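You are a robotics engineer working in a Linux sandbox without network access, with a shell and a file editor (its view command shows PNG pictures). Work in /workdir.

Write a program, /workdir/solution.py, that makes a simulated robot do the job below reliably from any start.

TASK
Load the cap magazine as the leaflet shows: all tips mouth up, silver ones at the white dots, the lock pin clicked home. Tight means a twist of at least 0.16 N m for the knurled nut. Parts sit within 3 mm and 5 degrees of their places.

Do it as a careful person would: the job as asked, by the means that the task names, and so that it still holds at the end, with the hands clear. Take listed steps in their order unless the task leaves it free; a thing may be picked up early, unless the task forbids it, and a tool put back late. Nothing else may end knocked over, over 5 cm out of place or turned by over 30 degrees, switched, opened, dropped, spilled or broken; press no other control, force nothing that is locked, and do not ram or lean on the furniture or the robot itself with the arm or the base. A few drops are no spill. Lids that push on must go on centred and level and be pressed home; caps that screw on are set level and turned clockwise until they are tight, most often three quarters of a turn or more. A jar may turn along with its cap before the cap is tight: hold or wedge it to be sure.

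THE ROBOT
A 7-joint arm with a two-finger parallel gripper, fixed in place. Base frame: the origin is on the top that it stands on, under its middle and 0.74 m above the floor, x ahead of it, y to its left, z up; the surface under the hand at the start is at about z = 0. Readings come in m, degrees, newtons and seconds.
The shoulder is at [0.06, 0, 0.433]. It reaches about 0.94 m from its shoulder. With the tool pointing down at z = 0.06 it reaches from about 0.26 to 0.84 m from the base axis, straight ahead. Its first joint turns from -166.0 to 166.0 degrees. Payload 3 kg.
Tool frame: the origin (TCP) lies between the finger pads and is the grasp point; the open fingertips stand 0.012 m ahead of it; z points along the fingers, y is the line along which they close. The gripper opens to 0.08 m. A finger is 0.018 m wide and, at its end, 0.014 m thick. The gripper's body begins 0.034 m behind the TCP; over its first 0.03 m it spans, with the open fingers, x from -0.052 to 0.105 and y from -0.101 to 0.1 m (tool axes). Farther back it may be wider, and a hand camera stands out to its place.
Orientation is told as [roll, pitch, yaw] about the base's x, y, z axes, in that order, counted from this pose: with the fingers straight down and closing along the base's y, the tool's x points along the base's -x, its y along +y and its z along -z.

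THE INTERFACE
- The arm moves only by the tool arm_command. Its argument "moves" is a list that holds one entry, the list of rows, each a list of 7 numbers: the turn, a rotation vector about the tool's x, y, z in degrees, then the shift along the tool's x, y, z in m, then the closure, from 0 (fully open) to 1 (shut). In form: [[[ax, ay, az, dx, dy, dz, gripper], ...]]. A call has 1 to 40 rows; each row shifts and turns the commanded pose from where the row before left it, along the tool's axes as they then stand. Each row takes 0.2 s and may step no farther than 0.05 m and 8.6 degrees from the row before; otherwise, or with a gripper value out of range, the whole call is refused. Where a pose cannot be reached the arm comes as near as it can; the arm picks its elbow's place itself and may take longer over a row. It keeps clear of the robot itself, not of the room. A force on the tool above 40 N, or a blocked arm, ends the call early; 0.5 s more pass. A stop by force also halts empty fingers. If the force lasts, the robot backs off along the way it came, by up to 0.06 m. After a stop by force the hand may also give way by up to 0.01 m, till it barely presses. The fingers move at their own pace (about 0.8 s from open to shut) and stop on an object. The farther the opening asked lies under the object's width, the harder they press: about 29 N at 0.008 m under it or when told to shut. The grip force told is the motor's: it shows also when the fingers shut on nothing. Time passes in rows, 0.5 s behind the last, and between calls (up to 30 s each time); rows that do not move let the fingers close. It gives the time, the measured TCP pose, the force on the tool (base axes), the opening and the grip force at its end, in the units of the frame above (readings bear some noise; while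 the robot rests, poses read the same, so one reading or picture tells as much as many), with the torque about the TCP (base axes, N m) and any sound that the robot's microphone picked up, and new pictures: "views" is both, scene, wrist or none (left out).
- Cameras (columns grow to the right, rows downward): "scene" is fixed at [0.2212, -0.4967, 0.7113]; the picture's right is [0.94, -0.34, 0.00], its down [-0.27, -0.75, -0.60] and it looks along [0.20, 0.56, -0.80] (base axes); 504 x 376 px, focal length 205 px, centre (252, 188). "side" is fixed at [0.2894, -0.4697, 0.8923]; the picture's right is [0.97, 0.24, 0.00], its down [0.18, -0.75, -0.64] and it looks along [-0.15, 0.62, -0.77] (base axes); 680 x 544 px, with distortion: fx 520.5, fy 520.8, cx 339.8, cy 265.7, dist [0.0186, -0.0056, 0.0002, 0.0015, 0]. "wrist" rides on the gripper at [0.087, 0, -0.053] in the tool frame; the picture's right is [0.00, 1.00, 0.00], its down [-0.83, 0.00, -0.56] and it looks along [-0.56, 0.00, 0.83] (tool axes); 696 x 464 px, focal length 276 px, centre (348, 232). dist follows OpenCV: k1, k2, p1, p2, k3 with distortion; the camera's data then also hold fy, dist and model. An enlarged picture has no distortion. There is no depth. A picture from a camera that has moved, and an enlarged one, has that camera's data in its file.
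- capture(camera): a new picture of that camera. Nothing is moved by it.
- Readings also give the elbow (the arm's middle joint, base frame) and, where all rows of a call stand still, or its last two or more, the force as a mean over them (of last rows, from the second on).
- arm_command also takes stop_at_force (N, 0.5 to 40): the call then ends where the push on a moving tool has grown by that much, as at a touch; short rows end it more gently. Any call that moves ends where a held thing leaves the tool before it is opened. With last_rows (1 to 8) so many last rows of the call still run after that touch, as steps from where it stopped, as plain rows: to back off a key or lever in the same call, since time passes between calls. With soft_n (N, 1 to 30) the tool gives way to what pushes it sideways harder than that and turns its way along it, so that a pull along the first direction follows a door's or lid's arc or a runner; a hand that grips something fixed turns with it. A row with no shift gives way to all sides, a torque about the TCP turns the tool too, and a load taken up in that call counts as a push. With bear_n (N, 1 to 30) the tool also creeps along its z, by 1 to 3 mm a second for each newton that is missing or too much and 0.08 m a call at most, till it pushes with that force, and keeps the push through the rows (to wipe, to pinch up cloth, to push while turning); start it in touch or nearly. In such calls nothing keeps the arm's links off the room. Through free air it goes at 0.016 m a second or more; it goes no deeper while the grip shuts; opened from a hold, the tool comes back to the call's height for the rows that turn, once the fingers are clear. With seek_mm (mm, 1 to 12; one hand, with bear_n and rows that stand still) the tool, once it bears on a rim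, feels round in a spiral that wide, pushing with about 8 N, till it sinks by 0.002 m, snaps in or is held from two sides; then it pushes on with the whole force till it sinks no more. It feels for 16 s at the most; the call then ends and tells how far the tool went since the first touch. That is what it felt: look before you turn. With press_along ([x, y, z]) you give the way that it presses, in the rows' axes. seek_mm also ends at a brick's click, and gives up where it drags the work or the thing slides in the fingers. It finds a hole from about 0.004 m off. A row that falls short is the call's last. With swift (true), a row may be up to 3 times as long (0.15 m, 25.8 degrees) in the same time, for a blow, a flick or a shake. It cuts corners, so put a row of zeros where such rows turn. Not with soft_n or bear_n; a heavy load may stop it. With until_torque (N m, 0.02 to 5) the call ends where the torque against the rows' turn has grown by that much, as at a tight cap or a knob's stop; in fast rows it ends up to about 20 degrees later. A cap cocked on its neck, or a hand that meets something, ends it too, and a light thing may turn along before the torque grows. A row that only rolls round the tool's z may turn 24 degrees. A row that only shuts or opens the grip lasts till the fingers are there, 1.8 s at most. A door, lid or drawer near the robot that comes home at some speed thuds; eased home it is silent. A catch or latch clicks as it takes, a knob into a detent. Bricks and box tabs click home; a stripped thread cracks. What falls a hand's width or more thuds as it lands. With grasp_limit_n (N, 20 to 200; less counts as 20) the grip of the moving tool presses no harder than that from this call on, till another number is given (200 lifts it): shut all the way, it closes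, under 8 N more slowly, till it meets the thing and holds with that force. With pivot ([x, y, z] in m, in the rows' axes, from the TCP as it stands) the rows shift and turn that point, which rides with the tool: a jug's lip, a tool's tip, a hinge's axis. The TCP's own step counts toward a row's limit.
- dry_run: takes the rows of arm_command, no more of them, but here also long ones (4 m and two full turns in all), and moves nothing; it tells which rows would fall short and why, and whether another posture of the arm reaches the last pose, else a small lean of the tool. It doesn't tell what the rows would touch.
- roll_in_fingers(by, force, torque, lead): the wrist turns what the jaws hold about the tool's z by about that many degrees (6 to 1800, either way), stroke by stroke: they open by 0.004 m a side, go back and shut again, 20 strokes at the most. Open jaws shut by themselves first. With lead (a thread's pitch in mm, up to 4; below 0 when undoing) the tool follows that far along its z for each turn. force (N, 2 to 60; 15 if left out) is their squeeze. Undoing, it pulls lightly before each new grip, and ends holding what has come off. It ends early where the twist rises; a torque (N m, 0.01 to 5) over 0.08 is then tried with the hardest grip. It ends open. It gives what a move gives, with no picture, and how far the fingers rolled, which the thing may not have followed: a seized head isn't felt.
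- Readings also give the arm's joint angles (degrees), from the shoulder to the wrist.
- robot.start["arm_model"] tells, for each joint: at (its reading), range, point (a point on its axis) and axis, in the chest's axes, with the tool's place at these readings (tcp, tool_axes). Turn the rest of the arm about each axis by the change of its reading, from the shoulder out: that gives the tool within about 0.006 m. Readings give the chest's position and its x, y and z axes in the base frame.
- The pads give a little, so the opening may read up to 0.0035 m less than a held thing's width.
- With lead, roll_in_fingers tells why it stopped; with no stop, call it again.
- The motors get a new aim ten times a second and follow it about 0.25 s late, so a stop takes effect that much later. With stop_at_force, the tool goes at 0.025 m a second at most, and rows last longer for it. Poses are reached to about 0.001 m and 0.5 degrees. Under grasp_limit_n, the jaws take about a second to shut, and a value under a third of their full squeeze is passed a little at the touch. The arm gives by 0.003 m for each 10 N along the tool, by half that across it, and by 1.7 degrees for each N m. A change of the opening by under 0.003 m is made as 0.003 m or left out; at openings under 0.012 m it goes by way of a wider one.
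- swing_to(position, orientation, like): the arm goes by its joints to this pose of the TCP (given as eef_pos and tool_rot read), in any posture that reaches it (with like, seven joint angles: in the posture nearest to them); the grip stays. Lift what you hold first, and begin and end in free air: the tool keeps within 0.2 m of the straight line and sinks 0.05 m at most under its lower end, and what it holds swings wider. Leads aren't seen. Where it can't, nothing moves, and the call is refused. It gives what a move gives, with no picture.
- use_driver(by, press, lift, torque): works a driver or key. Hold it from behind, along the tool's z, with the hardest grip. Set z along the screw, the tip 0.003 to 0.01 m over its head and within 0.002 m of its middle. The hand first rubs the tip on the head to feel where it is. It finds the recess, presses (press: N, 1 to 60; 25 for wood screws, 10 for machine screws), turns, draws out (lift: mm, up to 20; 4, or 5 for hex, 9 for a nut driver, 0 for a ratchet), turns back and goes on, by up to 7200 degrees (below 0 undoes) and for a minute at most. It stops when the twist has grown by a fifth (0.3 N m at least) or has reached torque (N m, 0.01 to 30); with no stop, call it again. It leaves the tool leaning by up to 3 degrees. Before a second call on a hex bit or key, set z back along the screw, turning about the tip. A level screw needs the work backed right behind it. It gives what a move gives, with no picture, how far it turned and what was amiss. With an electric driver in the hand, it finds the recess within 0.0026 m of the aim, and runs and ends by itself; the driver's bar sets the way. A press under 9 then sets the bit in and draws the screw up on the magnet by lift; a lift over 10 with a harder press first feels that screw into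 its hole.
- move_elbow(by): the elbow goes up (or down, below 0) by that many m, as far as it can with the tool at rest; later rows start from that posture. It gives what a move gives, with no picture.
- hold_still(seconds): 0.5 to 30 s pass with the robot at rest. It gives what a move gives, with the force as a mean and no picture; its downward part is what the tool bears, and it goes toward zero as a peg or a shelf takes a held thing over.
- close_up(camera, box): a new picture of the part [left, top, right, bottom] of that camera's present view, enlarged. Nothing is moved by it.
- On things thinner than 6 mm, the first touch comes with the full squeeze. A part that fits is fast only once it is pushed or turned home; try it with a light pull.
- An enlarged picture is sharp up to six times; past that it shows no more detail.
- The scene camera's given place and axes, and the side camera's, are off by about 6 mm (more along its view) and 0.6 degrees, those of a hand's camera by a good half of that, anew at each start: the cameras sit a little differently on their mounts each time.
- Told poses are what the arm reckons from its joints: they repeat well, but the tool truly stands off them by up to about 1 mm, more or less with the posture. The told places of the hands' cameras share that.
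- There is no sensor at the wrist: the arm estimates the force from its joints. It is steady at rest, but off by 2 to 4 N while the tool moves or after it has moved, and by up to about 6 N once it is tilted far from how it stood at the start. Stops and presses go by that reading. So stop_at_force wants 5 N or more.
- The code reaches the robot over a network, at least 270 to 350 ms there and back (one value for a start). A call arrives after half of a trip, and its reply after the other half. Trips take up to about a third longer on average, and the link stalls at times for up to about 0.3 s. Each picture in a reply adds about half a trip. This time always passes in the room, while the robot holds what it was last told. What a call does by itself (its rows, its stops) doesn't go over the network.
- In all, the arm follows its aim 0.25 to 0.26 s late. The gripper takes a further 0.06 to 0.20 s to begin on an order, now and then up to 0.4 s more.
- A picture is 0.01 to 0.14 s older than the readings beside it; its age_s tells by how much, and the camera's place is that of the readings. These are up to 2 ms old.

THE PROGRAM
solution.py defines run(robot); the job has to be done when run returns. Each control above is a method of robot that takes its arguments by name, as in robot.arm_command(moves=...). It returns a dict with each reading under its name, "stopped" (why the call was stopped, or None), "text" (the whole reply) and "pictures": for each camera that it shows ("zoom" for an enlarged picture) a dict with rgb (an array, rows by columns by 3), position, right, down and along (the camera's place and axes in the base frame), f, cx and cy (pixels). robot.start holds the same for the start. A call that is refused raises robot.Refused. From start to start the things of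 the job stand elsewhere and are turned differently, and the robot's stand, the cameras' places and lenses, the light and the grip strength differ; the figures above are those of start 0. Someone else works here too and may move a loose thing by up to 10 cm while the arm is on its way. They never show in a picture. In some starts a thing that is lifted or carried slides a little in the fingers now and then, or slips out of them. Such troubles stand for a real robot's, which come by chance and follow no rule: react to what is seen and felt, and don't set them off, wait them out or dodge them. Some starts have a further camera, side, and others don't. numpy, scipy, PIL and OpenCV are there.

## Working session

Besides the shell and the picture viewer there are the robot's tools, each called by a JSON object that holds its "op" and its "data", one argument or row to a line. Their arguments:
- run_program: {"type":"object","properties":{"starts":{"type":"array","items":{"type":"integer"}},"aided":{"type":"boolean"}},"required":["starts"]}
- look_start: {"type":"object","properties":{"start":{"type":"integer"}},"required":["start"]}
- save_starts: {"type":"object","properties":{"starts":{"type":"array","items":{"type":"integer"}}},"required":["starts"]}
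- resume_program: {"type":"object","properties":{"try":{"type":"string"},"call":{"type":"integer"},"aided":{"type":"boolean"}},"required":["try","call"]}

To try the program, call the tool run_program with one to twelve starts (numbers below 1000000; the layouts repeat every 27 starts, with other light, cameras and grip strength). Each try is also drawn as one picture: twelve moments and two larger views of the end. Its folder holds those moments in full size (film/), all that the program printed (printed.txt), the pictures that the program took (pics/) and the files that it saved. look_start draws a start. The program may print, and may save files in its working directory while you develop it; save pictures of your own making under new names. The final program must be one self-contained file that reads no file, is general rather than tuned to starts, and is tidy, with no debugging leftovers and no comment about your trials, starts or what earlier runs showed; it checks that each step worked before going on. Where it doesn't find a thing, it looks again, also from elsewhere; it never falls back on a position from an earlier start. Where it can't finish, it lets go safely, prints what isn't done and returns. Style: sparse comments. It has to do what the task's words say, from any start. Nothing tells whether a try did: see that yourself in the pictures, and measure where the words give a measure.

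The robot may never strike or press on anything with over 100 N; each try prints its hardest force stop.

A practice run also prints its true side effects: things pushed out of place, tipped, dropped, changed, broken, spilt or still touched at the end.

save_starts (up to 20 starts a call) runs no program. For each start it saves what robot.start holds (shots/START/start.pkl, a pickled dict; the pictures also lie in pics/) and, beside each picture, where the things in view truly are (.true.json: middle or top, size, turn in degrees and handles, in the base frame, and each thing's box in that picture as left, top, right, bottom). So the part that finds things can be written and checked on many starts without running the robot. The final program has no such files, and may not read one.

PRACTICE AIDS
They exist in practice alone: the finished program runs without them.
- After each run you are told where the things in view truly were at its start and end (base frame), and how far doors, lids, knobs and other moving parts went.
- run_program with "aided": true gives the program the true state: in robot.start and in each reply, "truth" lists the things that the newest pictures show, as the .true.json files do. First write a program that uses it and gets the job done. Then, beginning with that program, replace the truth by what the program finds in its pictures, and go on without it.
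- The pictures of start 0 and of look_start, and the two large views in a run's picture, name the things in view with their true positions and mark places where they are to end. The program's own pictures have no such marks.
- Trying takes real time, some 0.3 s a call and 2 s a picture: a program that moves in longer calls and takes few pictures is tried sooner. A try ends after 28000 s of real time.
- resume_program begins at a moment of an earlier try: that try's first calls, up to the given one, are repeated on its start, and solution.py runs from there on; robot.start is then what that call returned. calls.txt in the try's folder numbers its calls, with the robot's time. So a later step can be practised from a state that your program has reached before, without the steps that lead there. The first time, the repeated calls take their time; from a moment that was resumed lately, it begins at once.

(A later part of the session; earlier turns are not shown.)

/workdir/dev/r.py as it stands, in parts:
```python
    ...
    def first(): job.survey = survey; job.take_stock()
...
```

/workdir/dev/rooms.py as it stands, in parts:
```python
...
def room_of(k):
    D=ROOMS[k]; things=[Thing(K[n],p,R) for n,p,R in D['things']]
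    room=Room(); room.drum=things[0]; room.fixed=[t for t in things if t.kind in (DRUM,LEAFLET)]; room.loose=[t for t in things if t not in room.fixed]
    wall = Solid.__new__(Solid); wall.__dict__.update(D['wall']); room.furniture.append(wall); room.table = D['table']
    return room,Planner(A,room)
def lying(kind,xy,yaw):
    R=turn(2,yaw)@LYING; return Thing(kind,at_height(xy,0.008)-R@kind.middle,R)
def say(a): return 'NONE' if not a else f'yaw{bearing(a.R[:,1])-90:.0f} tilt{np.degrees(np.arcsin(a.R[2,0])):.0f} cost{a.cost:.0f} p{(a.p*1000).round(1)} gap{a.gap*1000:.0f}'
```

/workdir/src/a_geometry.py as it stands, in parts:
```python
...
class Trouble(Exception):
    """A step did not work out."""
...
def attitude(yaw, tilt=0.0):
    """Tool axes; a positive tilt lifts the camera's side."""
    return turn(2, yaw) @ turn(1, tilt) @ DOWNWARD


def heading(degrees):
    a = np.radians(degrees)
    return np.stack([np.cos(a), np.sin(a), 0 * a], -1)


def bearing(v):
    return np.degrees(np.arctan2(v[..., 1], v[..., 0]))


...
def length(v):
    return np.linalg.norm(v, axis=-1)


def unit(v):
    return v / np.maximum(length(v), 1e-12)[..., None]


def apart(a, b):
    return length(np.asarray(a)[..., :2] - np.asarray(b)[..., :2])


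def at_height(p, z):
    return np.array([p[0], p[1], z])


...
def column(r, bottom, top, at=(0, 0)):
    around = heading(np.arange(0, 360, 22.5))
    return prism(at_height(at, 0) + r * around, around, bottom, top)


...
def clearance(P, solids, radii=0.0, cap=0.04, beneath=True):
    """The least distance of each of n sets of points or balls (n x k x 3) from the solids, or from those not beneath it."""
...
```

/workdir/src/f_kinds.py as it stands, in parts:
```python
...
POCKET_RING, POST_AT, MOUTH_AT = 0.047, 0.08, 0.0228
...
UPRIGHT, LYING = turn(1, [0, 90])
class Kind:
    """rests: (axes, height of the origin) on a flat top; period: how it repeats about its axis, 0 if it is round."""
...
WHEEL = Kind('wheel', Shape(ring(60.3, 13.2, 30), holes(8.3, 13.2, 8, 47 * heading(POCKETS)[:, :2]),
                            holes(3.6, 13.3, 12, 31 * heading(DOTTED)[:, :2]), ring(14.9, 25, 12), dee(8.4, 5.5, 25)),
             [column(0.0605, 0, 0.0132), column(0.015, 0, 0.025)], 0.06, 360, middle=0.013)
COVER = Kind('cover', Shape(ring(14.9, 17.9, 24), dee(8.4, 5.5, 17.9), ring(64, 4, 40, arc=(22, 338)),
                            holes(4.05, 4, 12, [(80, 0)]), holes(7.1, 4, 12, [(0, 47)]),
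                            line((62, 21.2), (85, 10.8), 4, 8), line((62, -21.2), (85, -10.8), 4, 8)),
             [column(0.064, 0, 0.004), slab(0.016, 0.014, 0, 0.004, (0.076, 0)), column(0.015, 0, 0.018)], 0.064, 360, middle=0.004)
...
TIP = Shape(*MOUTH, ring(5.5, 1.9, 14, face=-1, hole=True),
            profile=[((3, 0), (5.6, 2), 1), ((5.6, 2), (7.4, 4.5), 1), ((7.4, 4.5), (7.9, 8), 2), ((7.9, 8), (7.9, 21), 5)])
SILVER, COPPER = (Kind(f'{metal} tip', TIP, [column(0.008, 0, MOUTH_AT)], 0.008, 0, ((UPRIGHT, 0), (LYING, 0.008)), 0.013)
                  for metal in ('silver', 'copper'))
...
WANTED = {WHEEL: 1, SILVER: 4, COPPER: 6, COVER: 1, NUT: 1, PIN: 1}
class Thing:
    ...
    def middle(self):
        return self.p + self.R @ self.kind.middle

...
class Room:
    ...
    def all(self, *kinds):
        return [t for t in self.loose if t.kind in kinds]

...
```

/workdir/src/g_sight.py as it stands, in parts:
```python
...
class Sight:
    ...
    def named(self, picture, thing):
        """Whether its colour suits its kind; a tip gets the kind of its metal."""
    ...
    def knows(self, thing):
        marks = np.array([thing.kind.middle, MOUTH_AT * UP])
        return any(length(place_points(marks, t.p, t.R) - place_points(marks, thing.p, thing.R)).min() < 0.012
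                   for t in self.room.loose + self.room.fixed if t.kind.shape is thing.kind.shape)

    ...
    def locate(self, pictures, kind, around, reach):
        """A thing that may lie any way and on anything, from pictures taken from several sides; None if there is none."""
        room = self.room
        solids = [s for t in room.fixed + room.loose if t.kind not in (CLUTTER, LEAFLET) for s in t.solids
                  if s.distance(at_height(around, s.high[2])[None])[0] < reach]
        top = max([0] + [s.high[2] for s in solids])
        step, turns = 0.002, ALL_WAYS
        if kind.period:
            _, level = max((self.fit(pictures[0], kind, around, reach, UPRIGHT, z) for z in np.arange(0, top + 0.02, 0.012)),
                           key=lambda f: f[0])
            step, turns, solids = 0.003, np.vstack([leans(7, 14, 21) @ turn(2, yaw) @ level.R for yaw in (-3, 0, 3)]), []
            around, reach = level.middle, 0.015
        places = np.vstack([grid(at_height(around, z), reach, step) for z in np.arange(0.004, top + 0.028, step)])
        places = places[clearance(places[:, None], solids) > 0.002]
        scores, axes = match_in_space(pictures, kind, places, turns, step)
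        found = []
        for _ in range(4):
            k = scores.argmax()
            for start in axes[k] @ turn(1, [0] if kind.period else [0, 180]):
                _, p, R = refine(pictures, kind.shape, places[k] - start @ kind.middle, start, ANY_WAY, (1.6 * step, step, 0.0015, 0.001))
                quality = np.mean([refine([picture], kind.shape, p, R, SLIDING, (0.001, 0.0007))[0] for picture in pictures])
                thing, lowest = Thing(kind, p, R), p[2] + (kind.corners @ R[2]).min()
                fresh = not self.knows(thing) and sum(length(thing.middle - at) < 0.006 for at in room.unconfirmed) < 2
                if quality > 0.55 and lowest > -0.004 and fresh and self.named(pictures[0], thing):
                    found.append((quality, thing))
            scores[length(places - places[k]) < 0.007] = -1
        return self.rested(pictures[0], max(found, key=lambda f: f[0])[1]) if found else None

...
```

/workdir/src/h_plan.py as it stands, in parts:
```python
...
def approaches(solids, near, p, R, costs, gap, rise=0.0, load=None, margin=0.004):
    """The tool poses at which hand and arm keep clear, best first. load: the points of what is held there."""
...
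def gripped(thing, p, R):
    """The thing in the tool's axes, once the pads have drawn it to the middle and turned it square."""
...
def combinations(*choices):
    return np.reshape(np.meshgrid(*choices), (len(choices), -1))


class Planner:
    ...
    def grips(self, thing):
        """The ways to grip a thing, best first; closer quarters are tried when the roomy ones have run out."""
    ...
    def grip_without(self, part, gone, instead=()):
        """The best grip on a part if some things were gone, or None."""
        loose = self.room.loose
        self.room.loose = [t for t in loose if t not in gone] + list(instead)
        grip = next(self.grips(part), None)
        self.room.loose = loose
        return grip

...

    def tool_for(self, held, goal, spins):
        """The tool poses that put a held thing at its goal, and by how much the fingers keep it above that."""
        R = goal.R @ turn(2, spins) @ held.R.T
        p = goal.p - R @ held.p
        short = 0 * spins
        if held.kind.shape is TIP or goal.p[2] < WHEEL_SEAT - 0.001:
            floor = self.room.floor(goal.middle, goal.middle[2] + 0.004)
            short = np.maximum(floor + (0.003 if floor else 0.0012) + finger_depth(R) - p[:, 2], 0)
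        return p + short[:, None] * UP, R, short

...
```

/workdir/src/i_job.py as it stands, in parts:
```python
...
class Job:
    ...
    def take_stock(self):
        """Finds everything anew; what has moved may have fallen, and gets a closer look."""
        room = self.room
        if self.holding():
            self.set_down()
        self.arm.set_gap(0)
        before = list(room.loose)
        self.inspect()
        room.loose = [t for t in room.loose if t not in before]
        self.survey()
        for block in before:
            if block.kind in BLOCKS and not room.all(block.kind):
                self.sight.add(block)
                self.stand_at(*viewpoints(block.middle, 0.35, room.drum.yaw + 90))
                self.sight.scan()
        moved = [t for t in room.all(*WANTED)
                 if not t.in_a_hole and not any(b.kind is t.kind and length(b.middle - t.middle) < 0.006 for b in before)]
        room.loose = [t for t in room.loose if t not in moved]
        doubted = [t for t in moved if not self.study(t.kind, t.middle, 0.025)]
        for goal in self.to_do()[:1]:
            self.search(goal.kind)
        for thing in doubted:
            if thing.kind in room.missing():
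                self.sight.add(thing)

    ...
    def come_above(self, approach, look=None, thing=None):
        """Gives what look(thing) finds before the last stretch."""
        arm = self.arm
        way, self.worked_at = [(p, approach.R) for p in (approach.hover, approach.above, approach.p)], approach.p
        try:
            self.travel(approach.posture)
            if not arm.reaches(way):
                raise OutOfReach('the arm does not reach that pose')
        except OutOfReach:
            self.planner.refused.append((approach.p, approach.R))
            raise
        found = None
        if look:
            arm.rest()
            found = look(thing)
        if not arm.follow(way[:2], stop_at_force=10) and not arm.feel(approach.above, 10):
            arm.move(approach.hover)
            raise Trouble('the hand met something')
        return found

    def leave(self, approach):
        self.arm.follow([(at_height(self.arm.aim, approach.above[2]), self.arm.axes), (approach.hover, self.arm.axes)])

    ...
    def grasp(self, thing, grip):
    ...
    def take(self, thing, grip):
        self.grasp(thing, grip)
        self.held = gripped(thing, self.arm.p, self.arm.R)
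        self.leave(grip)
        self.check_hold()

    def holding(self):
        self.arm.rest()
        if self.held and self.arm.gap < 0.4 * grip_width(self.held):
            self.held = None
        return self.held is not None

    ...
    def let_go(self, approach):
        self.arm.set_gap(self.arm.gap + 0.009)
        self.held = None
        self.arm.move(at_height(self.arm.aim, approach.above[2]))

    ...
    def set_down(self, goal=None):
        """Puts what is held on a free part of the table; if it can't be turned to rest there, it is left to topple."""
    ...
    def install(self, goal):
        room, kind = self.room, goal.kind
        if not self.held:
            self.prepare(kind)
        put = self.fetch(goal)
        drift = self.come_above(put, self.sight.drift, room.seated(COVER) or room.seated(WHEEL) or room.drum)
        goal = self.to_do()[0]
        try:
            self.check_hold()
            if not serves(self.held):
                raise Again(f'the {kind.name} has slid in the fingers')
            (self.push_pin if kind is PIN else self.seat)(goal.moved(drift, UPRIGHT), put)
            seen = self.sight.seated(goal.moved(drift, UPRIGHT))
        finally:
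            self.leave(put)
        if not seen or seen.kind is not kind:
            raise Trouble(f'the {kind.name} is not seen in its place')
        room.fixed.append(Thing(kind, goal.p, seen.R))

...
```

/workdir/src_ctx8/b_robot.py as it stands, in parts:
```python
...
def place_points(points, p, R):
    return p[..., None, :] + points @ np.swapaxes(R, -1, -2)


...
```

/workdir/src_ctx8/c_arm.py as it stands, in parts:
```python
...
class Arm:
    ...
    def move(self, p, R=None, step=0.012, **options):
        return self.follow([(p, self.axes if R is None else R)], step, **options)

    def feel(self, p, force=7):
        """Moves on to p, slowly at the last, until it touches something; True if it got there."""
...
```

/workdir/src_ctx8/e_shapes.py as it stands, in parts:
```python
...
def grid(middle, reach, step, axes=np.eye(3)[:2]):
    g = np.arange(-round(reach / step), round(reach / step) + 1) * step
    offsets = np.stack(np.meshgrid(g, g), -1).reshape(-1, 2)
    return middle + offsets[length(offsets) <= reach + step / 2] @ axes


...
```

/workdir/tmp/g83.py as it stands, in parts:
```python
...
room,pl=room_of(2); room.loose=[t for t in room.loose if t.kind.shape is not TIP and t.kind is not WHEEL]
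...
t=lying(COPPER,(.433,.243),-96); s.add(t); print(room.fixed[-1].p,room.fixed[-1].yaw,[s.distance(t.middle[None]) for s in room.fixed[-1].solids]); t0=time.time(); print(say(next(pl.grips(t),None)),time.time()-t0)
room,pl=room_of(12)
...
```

```bash
cd /workdir && cat src/d_picture.py src/e_shapes.py src/f_kinds.py
```

```text
# ---------------------------------------------------------------- pictures

class Camera:
    """The hand camera: where the robot believes it (at, axes, in the tool's axes), and its offset from there."""

    def __init__(self, first):
        self.f, self.size = first['f'], np.array(np.shape(first['rgb'])[1::-1])
        self.at, self.axes, self.offset = CAMERA_AT, CAMERA_AXES, np.zeros(6)


class Picture:
    def __init__(self, data, camera, gap):
        self.rgb, self.camera, self.gap = np.asarray(data['rgb']), camera, gap
        self.size = np.array(self.rgb.shape[1::-1])
        self.f, self.middle = data['f'], np.array([data['cx'], data['cy']], float)
        u, _, v = np.linalg.svd(np.stack([data['right'], data['down'], data['along']], 1).astype(float))
        self.told_at, self.told_axes = np.array(data['position'], float), u @ v
        self.tool_R = self.told_axes @ camera.axes.T
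        self.tool_p = self.told_at - self.tool_R @ camera.at

    @property
    def eye(self):
        return self.told_at + self.told_axes @ self.camera.offset[:3]

    @property
    def axes(self):
        return self.told_axes @ spin(self.camera.offset[3:])

    def project(self, P):
        d = (P - self.eye) @ self.axes
        return d[..., :2] / np.maximum(d[..., 2:], 1e-3) * self.f + self.middle

    def ground(self, uv, z):
        ray = np.concatenate([(uv - self.middle) / self.f, np.ones_like(uv[..., :1])], -1) @ self.axes.T
        return self.eye + ray * ((z - self.eye[2]) / np.minimum(ray[..., 2:], -0.05))

    def scale(self, p):
        """Pixels per metre at p."""
        return self.f / length(p - self.eye)

    def sample(self, image, uv):
        flat = (np.clip(uv, -9, 9999).reshape(-1, uv.shape[-2], 2) - 0.5).astype(np.float32)
        return cv2.remap(image, flat, None, cv2.INTER_LINEAR).reshape(uv.shape[:-1] + image.shape[2:])

    def paint(self, mask, P, value):
        uv = self.project(P[(P - self.eye) @ self.axes[:, 2] > 0.005])
        if len(uv) > 2:
            cv2.fillConvexPoly(mask, cv2.convexHull(np.clip(uv, -2e4, 2e4).astype(np.int32)), value)

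    @cached_property
    def clear(self):
        """1 where the fingers are not in the way."""
        mask = np.ones(self.rgb.shape[:2], np.float32)
        for side in (1, -1):
            for piece in FINGER_OUTLINES:
                self.paint(mask, place_points((piece + [0, self.gap / 2, 0]) * [1, side, 1], self.tool_p, self.tool_R), 0)
        return mask

    @cached_property
    def soft(self):
        return cv2.GaussianBlur(np.sqrt(self.rgb.astype(np.float32) / 255), (0, 0), 1.0)

    @cached_property
    def slopes(self):
        """The structure tensor (trace, difference, cross term) in units of the picture's grain."""
        gy, gx = np.gradient(self.soft, axis=(0, 1))
        tensor = np.stack([(gx * gx + gy * gy).sum(2), (gx * gx - gy * gy).sum(2), 2 * (gx * gy).sum(2)], -1)
        return tensor / (9 * np.percentile(tensor[::3, ::3, 0], 35) + 0.003 ** 2)

    def directions(self, blur):
        """The doubled direction of edges, of length 1 where they are distinct."""
        tensor = cv2.GaussianBlur(self.slopes, (0, 0), max(blur / 2, 0.3))
        return cv2.GaussianBlur(tensor[..., 1:] / (tensor[..., :1] + 1), (0, 0), max(blur / 2, 0.3)) * self.clear[..., None]

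    @cached_property
    def colours(self):
        """Brightness, warmth and greenness, as logarithms against the table's blue."""
        log = np.log(cv2.GaussianBlur(self.rgb, (0, 0), 0.8).astype(np.float32) + 10)
        r, g, b = np.moveaxis(log, 2, 0)
        blue = (b - r > 0.22) & (b - g > 0.06) & (g - r > 0.1) & (g > 4.1)
        if blue.mean() > 0.03:
            blue &= b - r > 0.75 * np.percentile((b - r)[blue], 70)
        r, g, b = np.moveaxis(log - (np.median(log[blue], 0) if blue.mean() > 0.02 else np.log([115, 160, 205])), 2, 0)
        return np.stack([(r + g + b) / 3, r - b, g - (r + b) / 2], -1).astype(np.float32)

    @cached_property
    def odd(self):
        """1 where something else than the table shows."""
        coarse = np.clip(self.colours * 100 + 128, 0, 255).astype(np.uint8)
        local = self.colours - (cv2.medianBlur(coarse, 31).astype(np.float32) - 128) / 100
        bright, warm, green = np.moveaxis(self.colours, 2, 0)
        return ((abs(warm) > 0.22) | (abs(green) > 0.15) | (bright < -0.95)
                | (local[..., 1] > 0.1) | (local[..., 0] > 0.2) & (bright > -0.2)).astype(np.uint8)

    @cached_property
    def table(self):
        """The outline of the table top in the picture."""
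        _, labels = cv2.connectedComponents(cv2.erode(1 - self.odd, np.ones((5, 5), np.uint8)))
        blue = np.bincount(labels.ravel(), ((abs(self.colours[..., 1]) < 0.12) & (abs(self.colours[..., 0]) < 0.4)).ravel())
        blue[0] = 0
        mask = (blue >= 0.2 * blue.max())[labels].astype(np.uint8)
        return np.vstack(cv2.findContours(mask, cv2.RETR_EXTERNAL, cv2.CHAIN_APPROX_NONE)[0])[:, 0]


# ---------------------------------------------------------------- matching edges

def ring(r, z, n, at=(0, 0), arc=(0, 360), face=1, hole=False):
    """Edge points in mm, each with its tangent and the normals of the two faces that meet there."""
    out = heading(arc[0] + (np.arange(n) + 0.5) * (arc[1] - arc[0]) / n)
    up = np.tile(face * UP, (n, 1))
    return np.stack([np.array([*at, z]) + r * out, np.cross(UP, out), up, up if hole else out], 1)


def line(a, b, z, n):
    a, b = np.array([*a, z], float), np.array([*b, z], float)
    up = np.tile(UP, (n, 1))
    return np.stack([a + np.outer((np.arange(n) + 0.5) / n, b - a), np.tile(unit(b - a), (n, 1)), up, up], 1)


def rectangle(x, y, z, n, corner=0, at=0):
    return np.vstack([line((at + s * x, corner - y), (at + s * x, y - corner), z, n) for s in (1, -1)]
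                     + [line((at + corner - x, s * y), (at + x - corner, s * y), z, n) for s in (1, -1)])


def dee(r, flat, z):
    a = np.degrees(np.arccos(flat / r))
    half = 0.85 * np.sqrt(r * r - flat * flat)
    return np.vstack([ring(r, z, 14, arc=(a + 5, 355 - a), hole=True), line((flat, -half), (flat, half), z, 6)])


class Shape:
    """The edges of a thing; profile lists (r, z) up its round side, which gives its silhouette."""

    def __init__(self, *outlines, profile=()):
        self.points, self.tangents, self.faces, self.walls = np.moveaxis(np.vstack(outlines), 1, 0)
        self.points = self.points / 1000
        stations = [(np.add(a, np.subtract(b, a) * (i + 0.5) / n), unit(np.array([b[1] - a[1], a[0] - b[0]], float)))
                    for a, b, n in profile for i in range(n)]
        self.sides, self.normals = np.moveaxis(np.reshape(stations, (-1, 2, 2)), 1, 0)
        self.sides = self.sides / 1000

    def edges(self, p, R, eye):
        """The points and tangents that show from the eye, in the thing's own axes."""
        e = (eye - p) @ R
        view = e - self.points
        shown = ((view * self.faces).sum(1) > 0.1 * length(view)) | ((view * self.walls).sum(1) > 0.1 * length(view))
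        P, T = [self.points[shown]], [self.tangents[shown]]
        (r, z), (nr, nz) = self.sides.T, self.normals.T
        cosine = (nr * r - nz * (e[2] - z)) / (nr * max(length(e[:2]), 1e-6))
        ok = abs(cosine) < 0.95
        for side in (1, -1):
            out = heading(bearing(e) + side * np.degrees(np.arccos(cosine[ok])))
            P.append(out * r[ok, None] + UP * z[ok, None])
            T.append(np.cross(out * nr[ok, None] + UP * nz[ok, None], unit(e - P[-1])))
        return np.vstack(P), np.vstack(T)


def edge_normals(picture, P, T):
    uv = picture.project(P)
    t = unit(picture.project(P + 1e-4 * T) - uv)
    return uv, np.stack([t[:, 1], -t[:, 0]], 1)


def edge_scores(picture, shape, centres, turns, step, pivot):
    """For each turn, how well the edges fit (0 to 1) with the shape's pivot at each of the centres."""
    middle = centres.mean(0)
    field = picture.directions(min(0.7 * step * picture.scale(middle), 9))
    for R in turns:
        P, T = shape.edges(middle - R @ pivot, R, picture.eye)
        P, T = (P - pivot) @ R.T, T @ R.T
        uv, n = edge_normals(picture, middle + P, T)
        doubled = np.stack([n[:, 0] ** 2 - n[:, 1] ** 2, 2 * n[:, 0] * n[:, 1]], 1).astype(np.float32)
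        found = picture.sample(field, picture.project(centres[:, None] + P)).reshape(len(centres), -1)
        yield found @ doubled.ravel() / max(picture.sample(picture.clear, uv[None]).sum(), 0.6 * len(P))


def match(picture, shape, centres, turns, step, pivot=np.zeros(3)):
    """The best of these turns and places for the shape's pivot: (score, p, R)."""
    scores = np.array(list(edge_scores(picture, shape, centres, turns, step, pivot)))
    i, k = np.unravel_index(scores.argmax(), scores.shape)
    return scores[i, k], centres[k] - turns[i] @ pivot, turns[i]


def match_in_space(pictures, kind, places, turns, step):
    """For each place of a kind's middle, its best score over all pictures and the turn that gives it."""
    layer = step * 0.3 / kind.extent
    z = np.round(places[:, 2:] / layer) * layer
    streams, lookups = [], []
    for picture in pictures:
        cells, lookup = np.unique(np.round(picture.ground(picture.project(places), z) / step), axis=0, return_inverse=True)
        streams.append(edge_scores(picture, kind.shape, cells * step, turns, step, kind.middle))
        lookups.append(lookup.ravel())
    best, which = np.full(len(places), -1.0), np.zeros(len(places), int)
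    for i, rows in enumerate(zip(*streams)):
        score = np.mean([row[lookup] for row, lookup in zip(rows, lookups)], 0)
        which[score > best] = i
        best = np.maximum(best, score)
    return best, turns[which]


def grid(middle, reach, step, axes=np.eye(3)[:2]):
    g = np.arange(-round(reach / step), round(reach / step) + 1) * step
    offsets = np.stack(np.meshgrid(g, g), -1).reshape(-1, 2)
    return middle + offsets[length(offsets) <= reach + step / 2] @ axes


class EdgePoints:
    """Where a picture shows the edges of a shape that stands about at (p, R)."""

    def __init__(self, picture, shape, p, R, reach):
        P, T = shape.edges(p, R, picture.eye)
        uv, n = edge_normals(picture, p + P @ R.T, T @ R.T)
        self.picture, self.shape, self.scale = picture, shape, picture.scale(p)
        span = max(reach * self.scale, 2.0)
        s = np.linspace(-1, 1, 2 * int(min(2 * span, 25)) + 1)
        probes = uv[:, None] + n[:, None] * (s * span)[:, None]
        shown = picture.sample(picture.clear, probes).min(1) > 0.99
        trace, difference, cross = np.moveaxis(picture.sample(picture.slopes, probes), 2, 0)
        along = difference * (n[:, :1] ** 2 - n[:, 1:] ** 2) + cross * 2 * n[:, :1] * n[:, 1:]
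        normal = [picture.sample(picture.soft, probes + k * n[:, None]) for k in (0.75, -0.75)]
        strength = length(normal[0] - normal[1])
        k, i = (strength * (1 - 0.3 * s * s)).argmax(1), np.arange(len(P))
        found = shown & (k > 0) & (k < len(s) - 1) & (along[i, k] > 0.5 * (trace[i, k] + 1))
        k, i = k[found], i[found]
        a, b, c = strength[i, k - 1], strength[i, k], strength[i, k + 1]
        offset = s[k] + np.clip(0.5 * (a - c) / np.minimum(a - 2 * b + c, -1e-9), -1, 1) * (s[1] - s[0])
        self.points, self.normals, self.uv = P[i], n[i], uv[i] + n[i] * offset[:, None] * span
        self.expected = max(shown.sum(), 0.5 * len(P), 1)

    def misses(self, p, R):
        """In mm."""
        return ((self.picture.project(p + self.points @ R.T) - self.uv) * self.normals).sum(1) / self.scale * 1000

    def quality(self, p, R):
        share = (abs(self.misses(p, R)) < 0.25 + 600 / self.scale).sum() / self.expected
        return np.sqrt(share * max(match(self.picture, self.shape, p[None], [R], 0.0007)[0], 0))


def refine(pictures, shape, p, R, freedom, reaches):
    """Fits a pose that is free along the rows of freedom (shift, turn): (quality from 0 to 1, p, R)."""
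    def pose(x):
        twist = x @ freedom
        return p + twist[:3], spin(twist[3:]) @ R

    def misses(x):
        return np.concatenate([e.misses(*pose(x)) for e in edges])

    x = np.zeros(len(freedom))
    for reach in reaches:
        edges = [EdgePoints(picture, shape, *pose(x), reach) for picture in pictures]
        slopes = np.stack([misses(x + d) - misses(x - d) for d in 0.05 * np.eye(len(x))], 1) / 0.1
        for _ in range(8):
            off = misses(x)
            weighted = slopes.T / (1 + (off / max(250 * reach, 0.15)) ** 2)
            x = x - np.linalg.solve(weighted @ slopes + 0.03 * np.eye(len(x)), weighted @ off + 0.03 * x)
    p, R = pose(x)
    return np.mean([e.quality(p, R) for e in edges]), p, R


ANY_WAY = np.diag([0.002] * 3 + [0.03] * 3)
SLIDING, SHIFTING, PLANAR, LEVEL = ANY_WAY[:2], ANY_WAY[:3], ANY_WAY[[0, 1, 5]], ANY_WAY[[0, 1, 2, 5]]


# ---------------------------------------------------------------- the things

POCKETS = 18 + 36 * np.arange(10)
DOTTED = (18, 126, 162, 270)
POCKET_RING, POST_AT, MOUTH_AT = 0.047, 0.08, 0.0228
WHEEL_SEAT, COVER_SEAT, NUT_SEAT, PIN_SEAT, SHOULDER_TOP, STUD_TOP = 0.026, 0.051, 0.069, 0.055, 0.068, 0.0812


def holes(r, z, n, places):
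    return np.vstack([ring(r, z, n, at, hole=True) for at in places])


UPRIGHT, LYING = turn(1, [0, 90])


class Kind:
    """rests: (axes, height of the origin) on a flat top; period: how it repeats about its axis, 0 if it is round."""

    def __init__(self, name, shape, solids, radius, period, rests=((UPRIGHT, 0),), middle=0.0):
        self.name, self.shape, self.solids, self.radius, self.period = name, shape, solids, radius, period
        self.rests, self.middle = rests, middle * UP
        self.corners = np.vstack([s.corners for s in solids])
        self.extent = length(self.corners - self.middle).max()


DRUM = Kind('drum', Shape(ring(67.8, 32, 48), ring(63.3, 32, 30, hole=True), ring(8.8, 50.5, 20, (80, 0)),
                          holes(3, 50.5, 12, [(80, 0)]), rectangle(97.3, 77.3, 11.6, 9, 4)),
            [slab(0.0973, 0.0773, 0, 0.0116), column(0.068, 0, 0.032), column(0.008, 0, SHOULDER_TOP),
             column(0.004, 0, STUD_TOP), column(0.0088, 0, 0.0505, (POST_AT, 0))], 0.068, 360, middle=0.032)
WHEEL = Kind('wheel', Shape(ring(60.3, 13.2, 30), holes(8.3, 13.2, 8, 47 * heading(POCKETS)[:, :2]),
                            holes(3.6, 13.3, 12, 31 * heading(DOTTED)[:, :2]), ring(14.9, 25, 12), dee(8.4, 5.5, 25)),
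             [column(0.0605, 0, 0.0132), column(0.015, 0, 0.025)], 0.06, 360, middle=0.013)
COVER = Kind('cover', Shape(ring(14.9, 17.9, 24), dee(8.4, 5.5, 17.9), ring(64, 4, 40, arc=(22, 338)),
                            holes(4.05, 4, 12, [(80, 0)]), holes(7.1, 4, 12, [(0, 47)]),
                            line((62, 21.2), (85, 10.8), 4, 8), line((62, -21.2), (85, -10.8), 4, 8)),
             [column(0.064, 0, 0.004), slab(0.016, 0.014, 0, 0.004, (0.076, 0)), column(0.015, 0, 0.018)], 0.064, 360, middle=0.004)
NUT = Kind('nut', Shape(ring(15.1, 16, 30), holes(4.25, 16, 12, [(0, 0)]), ring(15.1, 5.9, 24, face=-1),
                        ring(8.9, 0, 16, face=-1, hole=True), profile=[((15.1, 6), (15.1, 15), 3)]),
           [column(0.015, 0, 0.016)], 0.015, 0, middle=0.011)
MOUTH = ring(7.75, 22.8, 24), holes(6.25, 22.8, 20, [(0, 0)])
TIP = Shape(*MOUTH, ring(5.5, 1.9, 14, face=-1, hole=True),
            profile=[((3, 0), (5.6, 2), 1), ((5.6, 2), (7.4, 4.5), 1), ((7.4, 4.5), (7.9, 8), 2), ((7.9, 8), (7.9, 21), 5)])
SILVER, COPPER = (Kind(f'{metal} tip', TIP, [column(0.008, 0, MOUTH_AT)], 0.008, 0, ((UPRIGHT, 0), (LYING, 0.008)), 0.013)
                  for metal in ('silver', 'copper'))
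SUNK_TIP = Kind('tip', Shape(*MOUTH, profile=[((7.9, 14), (7.9, 21), 3)]),
                [column(0.008, 0.015, MOUTH_AT)], 0.008, 0, middle=0.019)
PIN = Kind('pin', Shape(ring(8, 0, 20, face=-1), ring(6.4, 19, 14), ring(1.6, -20, 6, face=-1),
                        profile=[((1.6, -20), (2.7, -16), 2), ((2.7, -16), (2.7, -1), 5), ((8, 1), (8, 16.5), 8),
                                 ((8, 17), (6.4, 19), 1)]),
           [column(0.008, 0, 0.019), column(0.003, -0.02, 0)], 0.008, 0, ((LYING, 0.008),), 0.009)
SUNK_PIN = Kind('pin', Shape(ring(8, 0, 20, face=-1), ring(6.4, 19, 14), profile=[((8, 1), (8, 16.5), 8), ((8, 17), (6.4, 19), 1)]),
                [column(0.008, 0, 0.019)], 0.008, 0, middle=0.009)
HOLES = {'long block': [(x, y) for x in (-20, 20) for y in (-40, 0, 40)],
         'square block': [(x, y) for x in (-20, 20) for y in (-20, 20)]}
LONG_BLOCK = Kind('long block', Shape(rectangle(36, 57, 15, 14, 6), holes(8.6, 15, 8, HOLES['long block'])),
                  [slab(0.036, 0.057, 0, 0.015)], 0.038, 180, middle=0.015)
SQUARE_BLOCK = Kind('square block', Shape(rectangle(36, 36, 15, 12, 6), holes(8.6, 15, 8, HOLES['square block'])),
                    [slab(0.037, 0.037, 0, 0.015)], 0.038, 90, middle=0.015)
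PIN_BLOCK = Kind('pin block', Shape(rectangle(20, 20, 21, 10, 5), holes(3.6, 21, 10, [(0, 0)])),
                 [slab(0.02, 0.02, 0, 0.021)], 0.022, 90, middle=0.021)
CLUTTER = Kind('something', None, [column(0.015, 0, 0.028)], 0.015, 0)
LEAFLET = Kind('leaflet', None, [Solid([(1, 0, 0), (-1, 0, 0), (0, -265, 156.5), (0, 265, 36.5), UP],
                                       [(x, *yz) for x in (-0.215, 0.215)
                                        for yz in ((-0.006, 0), (0.154, 0.272), (0.2, 0))])], 0.2, 360)
BLOCKS = LONG_BLOCK, SQUARE_BLOCK, PIN_BLOCK
WANTED = {WHEEL: 1, SILVER: 4, COPPER: 6, COVER: 1, NUT: 1, PIN: 1}


class Thing:
    def __init__(self, kind, p, R):
        self.kind, self.p, self.R, self.slid = kind, p, R, False

    @property
    def middle(self):
        return self.p + self.R @ self.kind.middle

    @property
    def solids(self):
        return [s.placed(self.p, self.R) for s in self.kind.solids]

    @property
    def yaw(self):
        return bearing(self.R[:, 0])

    @property
    def in_a_hole(self):
        return self.kind.shape is TIP and self.R[2, 2] > 0.99 and self.p[2] > 0.002

    def moved(self, p, R):
        return Thing(self.kind, p + R @ self.p, R @ self.R)

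    def seen_from(self, p, R):
        return Thing(self.kind, (self.p - p) @ R, R.T @ self.R)


class Room:
    """What is known to be where."""

    def __init__(self):
        self.furniture = [*STAND, TABLE]
        self.drum, self.fixed, self.loose = None, [], []
        self.table, self.unconfirmed = None, []

    def solids(self, *but):
        return self.furniture + [s for t in self.fixed + self.loose if t not in but for s in t.solids]

    def all(self, *kinds):
        return [t for t in self.loose if t.kind in kinds]

    def seated(self, kind):
        return next((t for t in self.fixed if t.kind is kind), None)

    def floor(self, p, below, *but):
        """The height of the highest top at p that lies lower than below."""
        return max(s.high[2] for s in self.solids(*but)
                   if s is TABLE or (s.high[2] < below and s.distance(at_height(p, s.high[2] - 0.001)[None])[0] < 0))

    def on_drum(self, thing):
        return thing.middle[2] > 0.028 and apart(thing.middle, self.drum.p) < 0.075

    def missing(self):
        return [k for k, n in WANTED.items() if sum(t.kind is k for t in self.fixed + self.loose) < n]
```

```bash
cd /workdir && cp -r src src_ctx9 && python3 - <<'E'
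import re
def sub(f, a, b):
    s = open(f).read(); assert s.count(a) == 1, (f, a, s.count(a)); open(f, 'w').write(s.replace(a, b))
sub('src/f_kinds.py', """column(0.0088, 0, 0.0505, (POST_AT, 0))], 0.068, 360, middle=0.032)""",
 """column(0.0088, 0, 0.0505, (POST_AT, 0)),
             *(column(0.007, 0, 0.018, (x, y)) for x in (-0.089, 0.089) for y in (-0.067, 0.067))], 0.068, 360, middle=0.032)""")
sub('src/g_sight.py', """                thing, lowest = Thing(kind, p, R), p[2] + (kind.corners @ R[2]).min()
                fresh = not self.knows(thing) and sum(length(thing.middle - at) < 0.006 for at in room.unconfirmed) < 2
                if quality > 0.55 and lowest > -0.004 and fresh and self.named(pictures[0], thing):""",
"""                thing, lowest = Thing(kind, p, R), p[2] + (kind.corners @ R[2]).min()
                possible = lowest > -0.004 and clearance(thing.middle[None, None], solids)[0] > 0.005 - 0.008 * abs(R[2, 2])
                fresh = not self.knows(thing) and room.misses_at(thing.middle, 0.006) < 2
                if quality > 0.55 and possible and fresh and self.named(pictures[0], thing):""")
sub('src/f_kinds.py', """    def missing(self):""", """    def misses_at(self, p, reach):
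        \"\"\"How often a thing that was believed near p was not found there from close by.\"\"\"
        return sum(length(p - at) < reach for at in self.unconfirmed)

    def missing(self):""")
sub('src/i_job.py', """        moved = [t for t in room.all(*WANTED)
                 if not t.in_a_hole and not any(b.kind is t.kind and length(b.middle - t.middle) < 0.006 for b in before)]
""", """        moved = [t for t in room.all(*WANTED) if (room.misses_at(t.middle, 0.012) if t.in_a_hole else
                                                  not any(b.kind is t.kind and length(b.middle - t.middle) < 0.006 for b in before))]
""")
sub('src/i_job.py', """        self.grasp(thing, grip)
        self.held = gripped(thing, self.arm.p, self.arm.R)
        self.leave(grip)
""", """        arm = self.arm
        self.grasp(thing, grip)
        self.held, start = gripped(thing, arm.p, arm.R), arm.p
        if not arm.feel(start + 0.008 * UP, 15) and arm.p[2] < start[2] + 0.006 and self.holding():
            self.room.unconfirmed.append(thing.middle)
            self.let_go(grip)
            self.leave(grip)
            raise Trouble(f'what was taken for the {thing.kind.name} does not come loose')
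        self.leave(grip)
""")
sub('src/i_job.py', """        room, kind = self.room, goal.kind
        if not self.held:
""", """        room, kind = self.room, goal.kind
        if self.held and self.held.kind is not kind:
            self.set_down()
        if not self.held:
""")
E
cat dev/rooms.py; cat tmp/g83.py; cat dev/mkr.py dev/short.py; grep -n "t[0-9.]* \[" runs/053_start116/log.txt | grep -i force | head -30
```

```text
exec(open('/workdir/dev/lib.py').read())
K = {k.name: k for k in (DRUM, LEAFLET, CLUTTER, *BLOCKS, *WANTED)}
ROOMS={}
for f in sorted(glob.glob('/workdir/runs/0[3-9]*_start*/room.pkl')):
    try: D=pickle.load(open(f,'rb'))
    except Exception: continue
    if len(D['things'])>15 and 'table' in D: ROOMS[int(f.split('start')[1].split('/')[0])%27]=D
class A: q=np.array([0,0,0,150,0,30,0.]); p=np.array([.4,0,.2])
def room_of(k):
    D=ROOMS[k]; things=[Thing(K[n],p,R) for n,p,R in D['things']]
    room=Room(); room.drum=things[0]; room.fixed=[t for t in things if t.kind in (DRUM,LEAFLET)]; room.loose=[t for t in things if t not in room.fixed]
    wall = Solid.__new__(Solid); wall.__dict__.update(D['wall']); room.furniture.append(wall); room.table = D['table']
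    return room,Planner(A,room)
def lying(kind,xy,yaw):
    R=turn(2,yaw)@LYING; return Thing(kind,at_height(xy,0.008)-R@kind.middle,R)
def say(a): return 'NONE' if not a else f'yaw{bearing(a.R[:,1])-90:.0f} tilt{np.degrees(np.arcsin(a.R[2,0])):.0f} cost{a.cost:.0f} p{(a.p*1000).round(1)} gap{a.gap*1000:.0f}'
exec(open('/workdir/dev/rooms.py').read())
room,pl=room_of(2); room.loose=[t for t in room.loose if t.kind.shape is not TIP and t.kind is not WHEEL]
s=offline(); s.room=room
t=lying(COPPER,(.433,.243),-96); s.add(t); print(room.fixed[-1].p,room.fixed[-1].yaw,[s.distance(t.middle[None]) for s in room.fixed[-1].solids]); t0=time.time(); print(say(next(pl.grips(t),None)),time.time()-t0)
room,pl=room_of(12)
for yaw in (0,30,51,70,90,110,130,150,231):
    t=lying(SILVER,(.128,-.087),yaw); room.loose=[t]; t0=time.time(); print(yaw,say(next(pl.grips(t),None)),time.time()-t0)
# python3 dev/mkr.py RUN DONE [extra.py] -> solution.py that resumes the job with DONE goals fitted
import sys,pickle,base64,os
run,done=sys.argv[1],int(sys.argv[2])
import glob
d=open(glob.glob(f'/workdir/runs/{run}')[0]+'/room.pkl','rb').read()
extra=open('/workdir/dev/'+sys.argv[3]+'.py').read() if len(sys.argv)>3 else 'def before(job): pass\n'
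open('/workdir/dev/r.py','w').write(f'''
import base64
D = pickle.loads(base64.b64decode({base64.b64encode(d)!r}))
{extra}
def run(robot):
    robot.start['pictures'] = robot.capture(camera='wrist')['pictures']
    job = Job(robot); room = job.room; job.arm.n = 0
    K = {{k.name: k for k in (DRUM, LEAFLET, CLUTTER, *BLOCKS, *WANTED)}}
    things = [Thing(K[n], p, R) for n, p, R in D['things']]
    room.drum = things[0]; room.fixed = [t for t in things if t.kind in (DRUM, LEAFLET)]
    wall = Solid.__new__(Solid); wall.__dict__.update(D['wall']); room.furniture.append(wall); room.table = D['table']
    job.sight.camera.offset = D['mount']
    room.fixed += job.goals()[:{done}]
    room.loose = [t for t in things if t.kind in BLOCKS]
    job.surveyed = 1
    job.arm.closure = 1 - job.arm.gap / 0.08
    job.arm.move(job.arm.aim + 0.05 * UP)
    before(job)
    job.look_round = job.calibrate = lambda: None
    survey = job.survey
    def first(): job.survey = survey; job.take_stock()
    job.survey = first
    try: job.work()
    except (Trouble, Overtime) as e: print("Stopped", repr(e))
    job.withdraw(); log('END real', round(time.time() - T0))
''')
os.system('/workdir/x.sh r')
def before(job): CAP[0] = 900
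1190:  [1150] t2160.4 [346.7, 115.2, 27.3] F [-0.2, 1.3, -0.7] gap 12.6 stopped in row 3: the force on the tool passed its limit at 56 N (the readings are from after the stop); the commanded pose is now the measured one
1193:  [1153] t2164.1 [345.4, 114.3, 28.3] F [2.4, 1.5, 0.3] gap 12.4 stopped: the force on the tool passed its limit at 46 N (the readings are from after the stop); the commanded pose is now the measured one
1200:  [1157] t2169.2 [344.4, 113.1, 28.4] F [2.4, 4.6, -0.8] gap 12.8 stopped: the force on the tool passed its limit at 43 N (the readings are from after the stop); the commanded pose is now the measured one
1208:  [1161] t2174.3 [343.7, 112.6, 28.6] F [1.7, 5.3, -0.3] gap 12.4 stopped: the force on the tool passed its limit at 40 N (the readings are from after the stop); the commanded pose is now the measured one
1216:  [1165] t2179.4 [342.4, 112.0, 28.6] F [1.9, 4.3, 0.5] gap 11.3 stopped: the force on the tool passed its limit at 51 N (the readings are from after the stop); the commanded pose is now the measured one
1224:  [1169] t2184.6 [342.0, 112.1, 29.0] F [3.4, 1.5, 2.0] gap 11.5 stopped: the force on the tool passed its limit at 40 N (the readings are from after the stop); the commanded pose is now the measured one
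1232:  [1173] t2189.5 [341.3, 112.1, 29.0] F [5.0, 2.9, 2.7] gap 11.9 stopped: the force on the tool passed its limit at 40 N (the readings are from after the stop); the commanded pose is now the measured one
1240:  [1177] t2194.4 [341.1, 111.8, 29.1] F [3.7, 4.4, 3.1] gap 12.1 stopped: the force on the tool passed its limit at 40 N (the readings are from after the stop); the commanded pose is now the measured one
1248:  [1181] t2199.2 [340.8, 112.1, 29.2] F [3.9, 4.6, 0.6] gap 12.1 stopped: the force on the tool passed its limit at 40 N (the readings are from after the stop); the commanded pose is now the measured one
1256:  [1185] t2204.4 [339.9, 113.2, 29.9] F [2.9, 4.2, 2.0] gap 10.6 stopped: the force on the tool passed its limit at 40 N (the readings are from after the stop); the commanded pose is now the measured one
1264:  [1189] t2209.6 [338.9, 112.1, 32.3] F [1.8, 3.5, -0.7] gap 0.0 stopped: the force on the tool passed its limit at 40 N (the readings are from after the stop); the commanded pose is now the measured one
```

```bash
cd /workdir && python3 - <<'E'
def sub(f, a, b):
    s = open(f).read(); assert s.count(a) == 1, (f, a, s.count(a)); open(f, 'w').write(s.replace(a, b))
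sub('src/i_job.py', """        if not arm.feel(start + 0.008 * UP, 15) and arm.p[2] < start[2] + 0.006 and self.holding():""",
"""        if not arm.move(arm.aim + 0.008 * UP, step=0.004, stop_at_force=15) and arm.p[2] < start[2] + 0.004 and self.holding():""")
sub('src/h_plan.py', """    def tool_for(self, held, goal, spins):""", '''    def rolls(self, tip):
        """The straight ways along which a tip could roll to where the hand gets at it, best first."""
        across = unit(tip.p * [1, 1, 0] if abs(tip.R[2, 2]) > 0.5 else np.cross(tip.R[:, 2], UP))
        others, found = self.room.solids(tip), []
        for side in (1, -1):
            for shift in np.outer(side * np.arange(0.02, 0.2, 0.02), across):
                moved = tip.moved(shift, UPRIGHT)
                if clearance(moved.solids[0].corners[None], others, beneath=False)[0] < 0:
                    break
                grip = self.grip_without(moved, [tip])
                if grip and grip.cost < 250:
                    found.append(shift + 0.01 * side * across)
                    break
        return sorted(found, key=length)

    def stroke(self, cover, tip, shift):
        """How to lay the held cover on a tip so that drawing it rolls the tip as far as may be: (approach, shift of the tip)."""
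        solids, top = self.room.solids(tip), at_height(tip.middle, tip.solids[0].high[2] - 0.0015)
        tilt = np.degrees(np.arctan2(cover.R[0, 2], -cover.R[2, 2]))
        for gain in np.minimum([0.04, 0.025, 0.015, 0.008, 0.004, 0.002], length(shift))[:, None] * unit(shift):
            offsets = grid(0 * UP, 0.06, 0.003)
            offsets = offsets[length(offsets + gain) < 0.061]
            yaw, k = combinations(bearing(top) + np.arange(-30, 31, 15), range(len(offsets)))
            R, offsets = attitude(yaw, tilt - 4), offsets[k.astype(int)]
            lever = (offsets * heading(yaw)).sum(1)
            p = top + offsets + np.outer(np.tan(np.radians(4)) * lever, UP) - R @ cover.p
            rim = place_points(COVER_RIM, cover.p, cover.R)
            room = np.min([clearance(place_points(points, p + share * gain, R), solids) for points in (rim, HAND) for share in (0, 1, 2)], 0)
            ok = (room > 0.002) & (np.minimum(lever, lever + heading(yaw) @ gain) > 0.02)
            costs = 1000 * length(offsets + gain / 2) + abs(yaw - bearing(top)) - 5000 * np.minimum(room, 0.008)
            for way in approaches(solids, self.arm.q, p[ok], R[ok], costs[ok], 0.038, 0.01) if ok.any() else ():
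                return way, gain
        return None, 0 * UP

    def tool_for(self, held, goal, spins):''')
sub('src/f_kinds.py', """NUT = Kind('nut',""", """COVER_RIM = np.vstack([0.064 * heading(np.arange(0, 360, 10)), COVER.solids[1].corners])
NUT = Kind('nut',""")
E
cat > tmp/f1.py <<'E'
exec(open('/workdir/dev/rooms.py').read())
for lay,xy,yaw in ((112%27,(.14,-.036),0),(116%27,(.114,-.052),60),(93%27,(.126,-.087),51),(12,(.121,0),90),(12,(.121,0),45),(12,(.128,0),0),(4,(.1,.1),120),(4,(.13,.15),20)):
    room,pl=room_of(lay); room.loose=[t for t in room.loose if t.kind is not WHEEL and t.kind.shape is not TIP]
    t=lying(SILVER,xy,yaw); room.loose.append(t); t0=time.time()
    print(lay,xy,yaw,'grip',say(next(pl.grips(t),None)),[ (b.kind.name,b.p[:2].round(3)) for b in room.loose if apart(b.p,t.p)<.25 and b is not t],round(time.time()-t0,1))
    rolls=pl.rolls(t); print('  rolls',rolls,round(time.time()-t0,1))
    cover=room.all(COVER)[0]
    gs=[g for g in pl.grips(cover) if g.R[2,0]>0.7][:400]
    print('  steep grips',len(gs),say(gs[0] if gs else None),round(time.time()-t0,1))
    for shift in rolls[:1]:
        for g in gs:
            held=gripped(cover,g.p,g.R)
            room.loose.remove(cover)
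            way,gain=pl.stroke(held,t,shift)
            if way:
                print('   grip',say(g)); tt=t; room.loose.remove(t)
                while way and length(shift)>.002:
                    print('     ',say(way),gain*1000,(way.hover-way.above),round(time.time()-t0,1))
                    tt=tt.moved(gain,UPRIGHT); shift=shift-gain
                    if length(shift)>.002: way,gain=pl.stroke(held,tt,shift)
                print('   left',shift)
                break
            room.loose.append(cover)
E
head -20 dev/lib.py; python3 tmp/f1.py
```

```text
import glob, pickle, sys, time
sys.path.insert(0, '/workdir/tmp'); from mont import mont
for _f in sorted(glob.glob('/workdir/src/*.py')): exec(compile(open(_f).read(), _f, 'exec'))
np.set_printoptions(precision=4, suppress=True, linewidth=170)
def bgr(p): return p.rgb[..., ::-1].copy()
def dots(im, uv, col=(0, 255, 0), r=1.2):
    for u, v in uv.reshape(-1, 2):
        if abs(u) < 5e3 and abs(v) < 5e3: cv2.circle(im, (int((u - .5) * 16), int((v - .5) * 16)), int(r * 16), col, -1, cv2.LINE_AA, 4)
    return im
def pic_of(d, camera=None):
    if 'jpg' in d: d = dict(d, rgb=cv2.imdecode(d['jpg'], 1)[..., ::-1].copy())
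    if camera is None:
        camera = Camera(d)
        if 'camera' in d: camera.__dict__.update(d['camera'])
        elif 'mount' in d: camera.offset = d['mount']
    p = Picture(d, camera, d['gap']); p.truth = d.get('truth'); p.n = d.get('n'); p.at = d.get('at'); return p
def folder(r): return (glob.glob(f'/workdir/runs/{r}') or sorted(glob.glob(f'/workdir/runs/{r}*')))[-1]
def shots(r):
    out = {}
    with open(folder(r) + '/shots.pkl', 'rb') as f:
Still running in the background as job /tmp/bash_jobs.1000/093986f442b0 (pid 10027).
```

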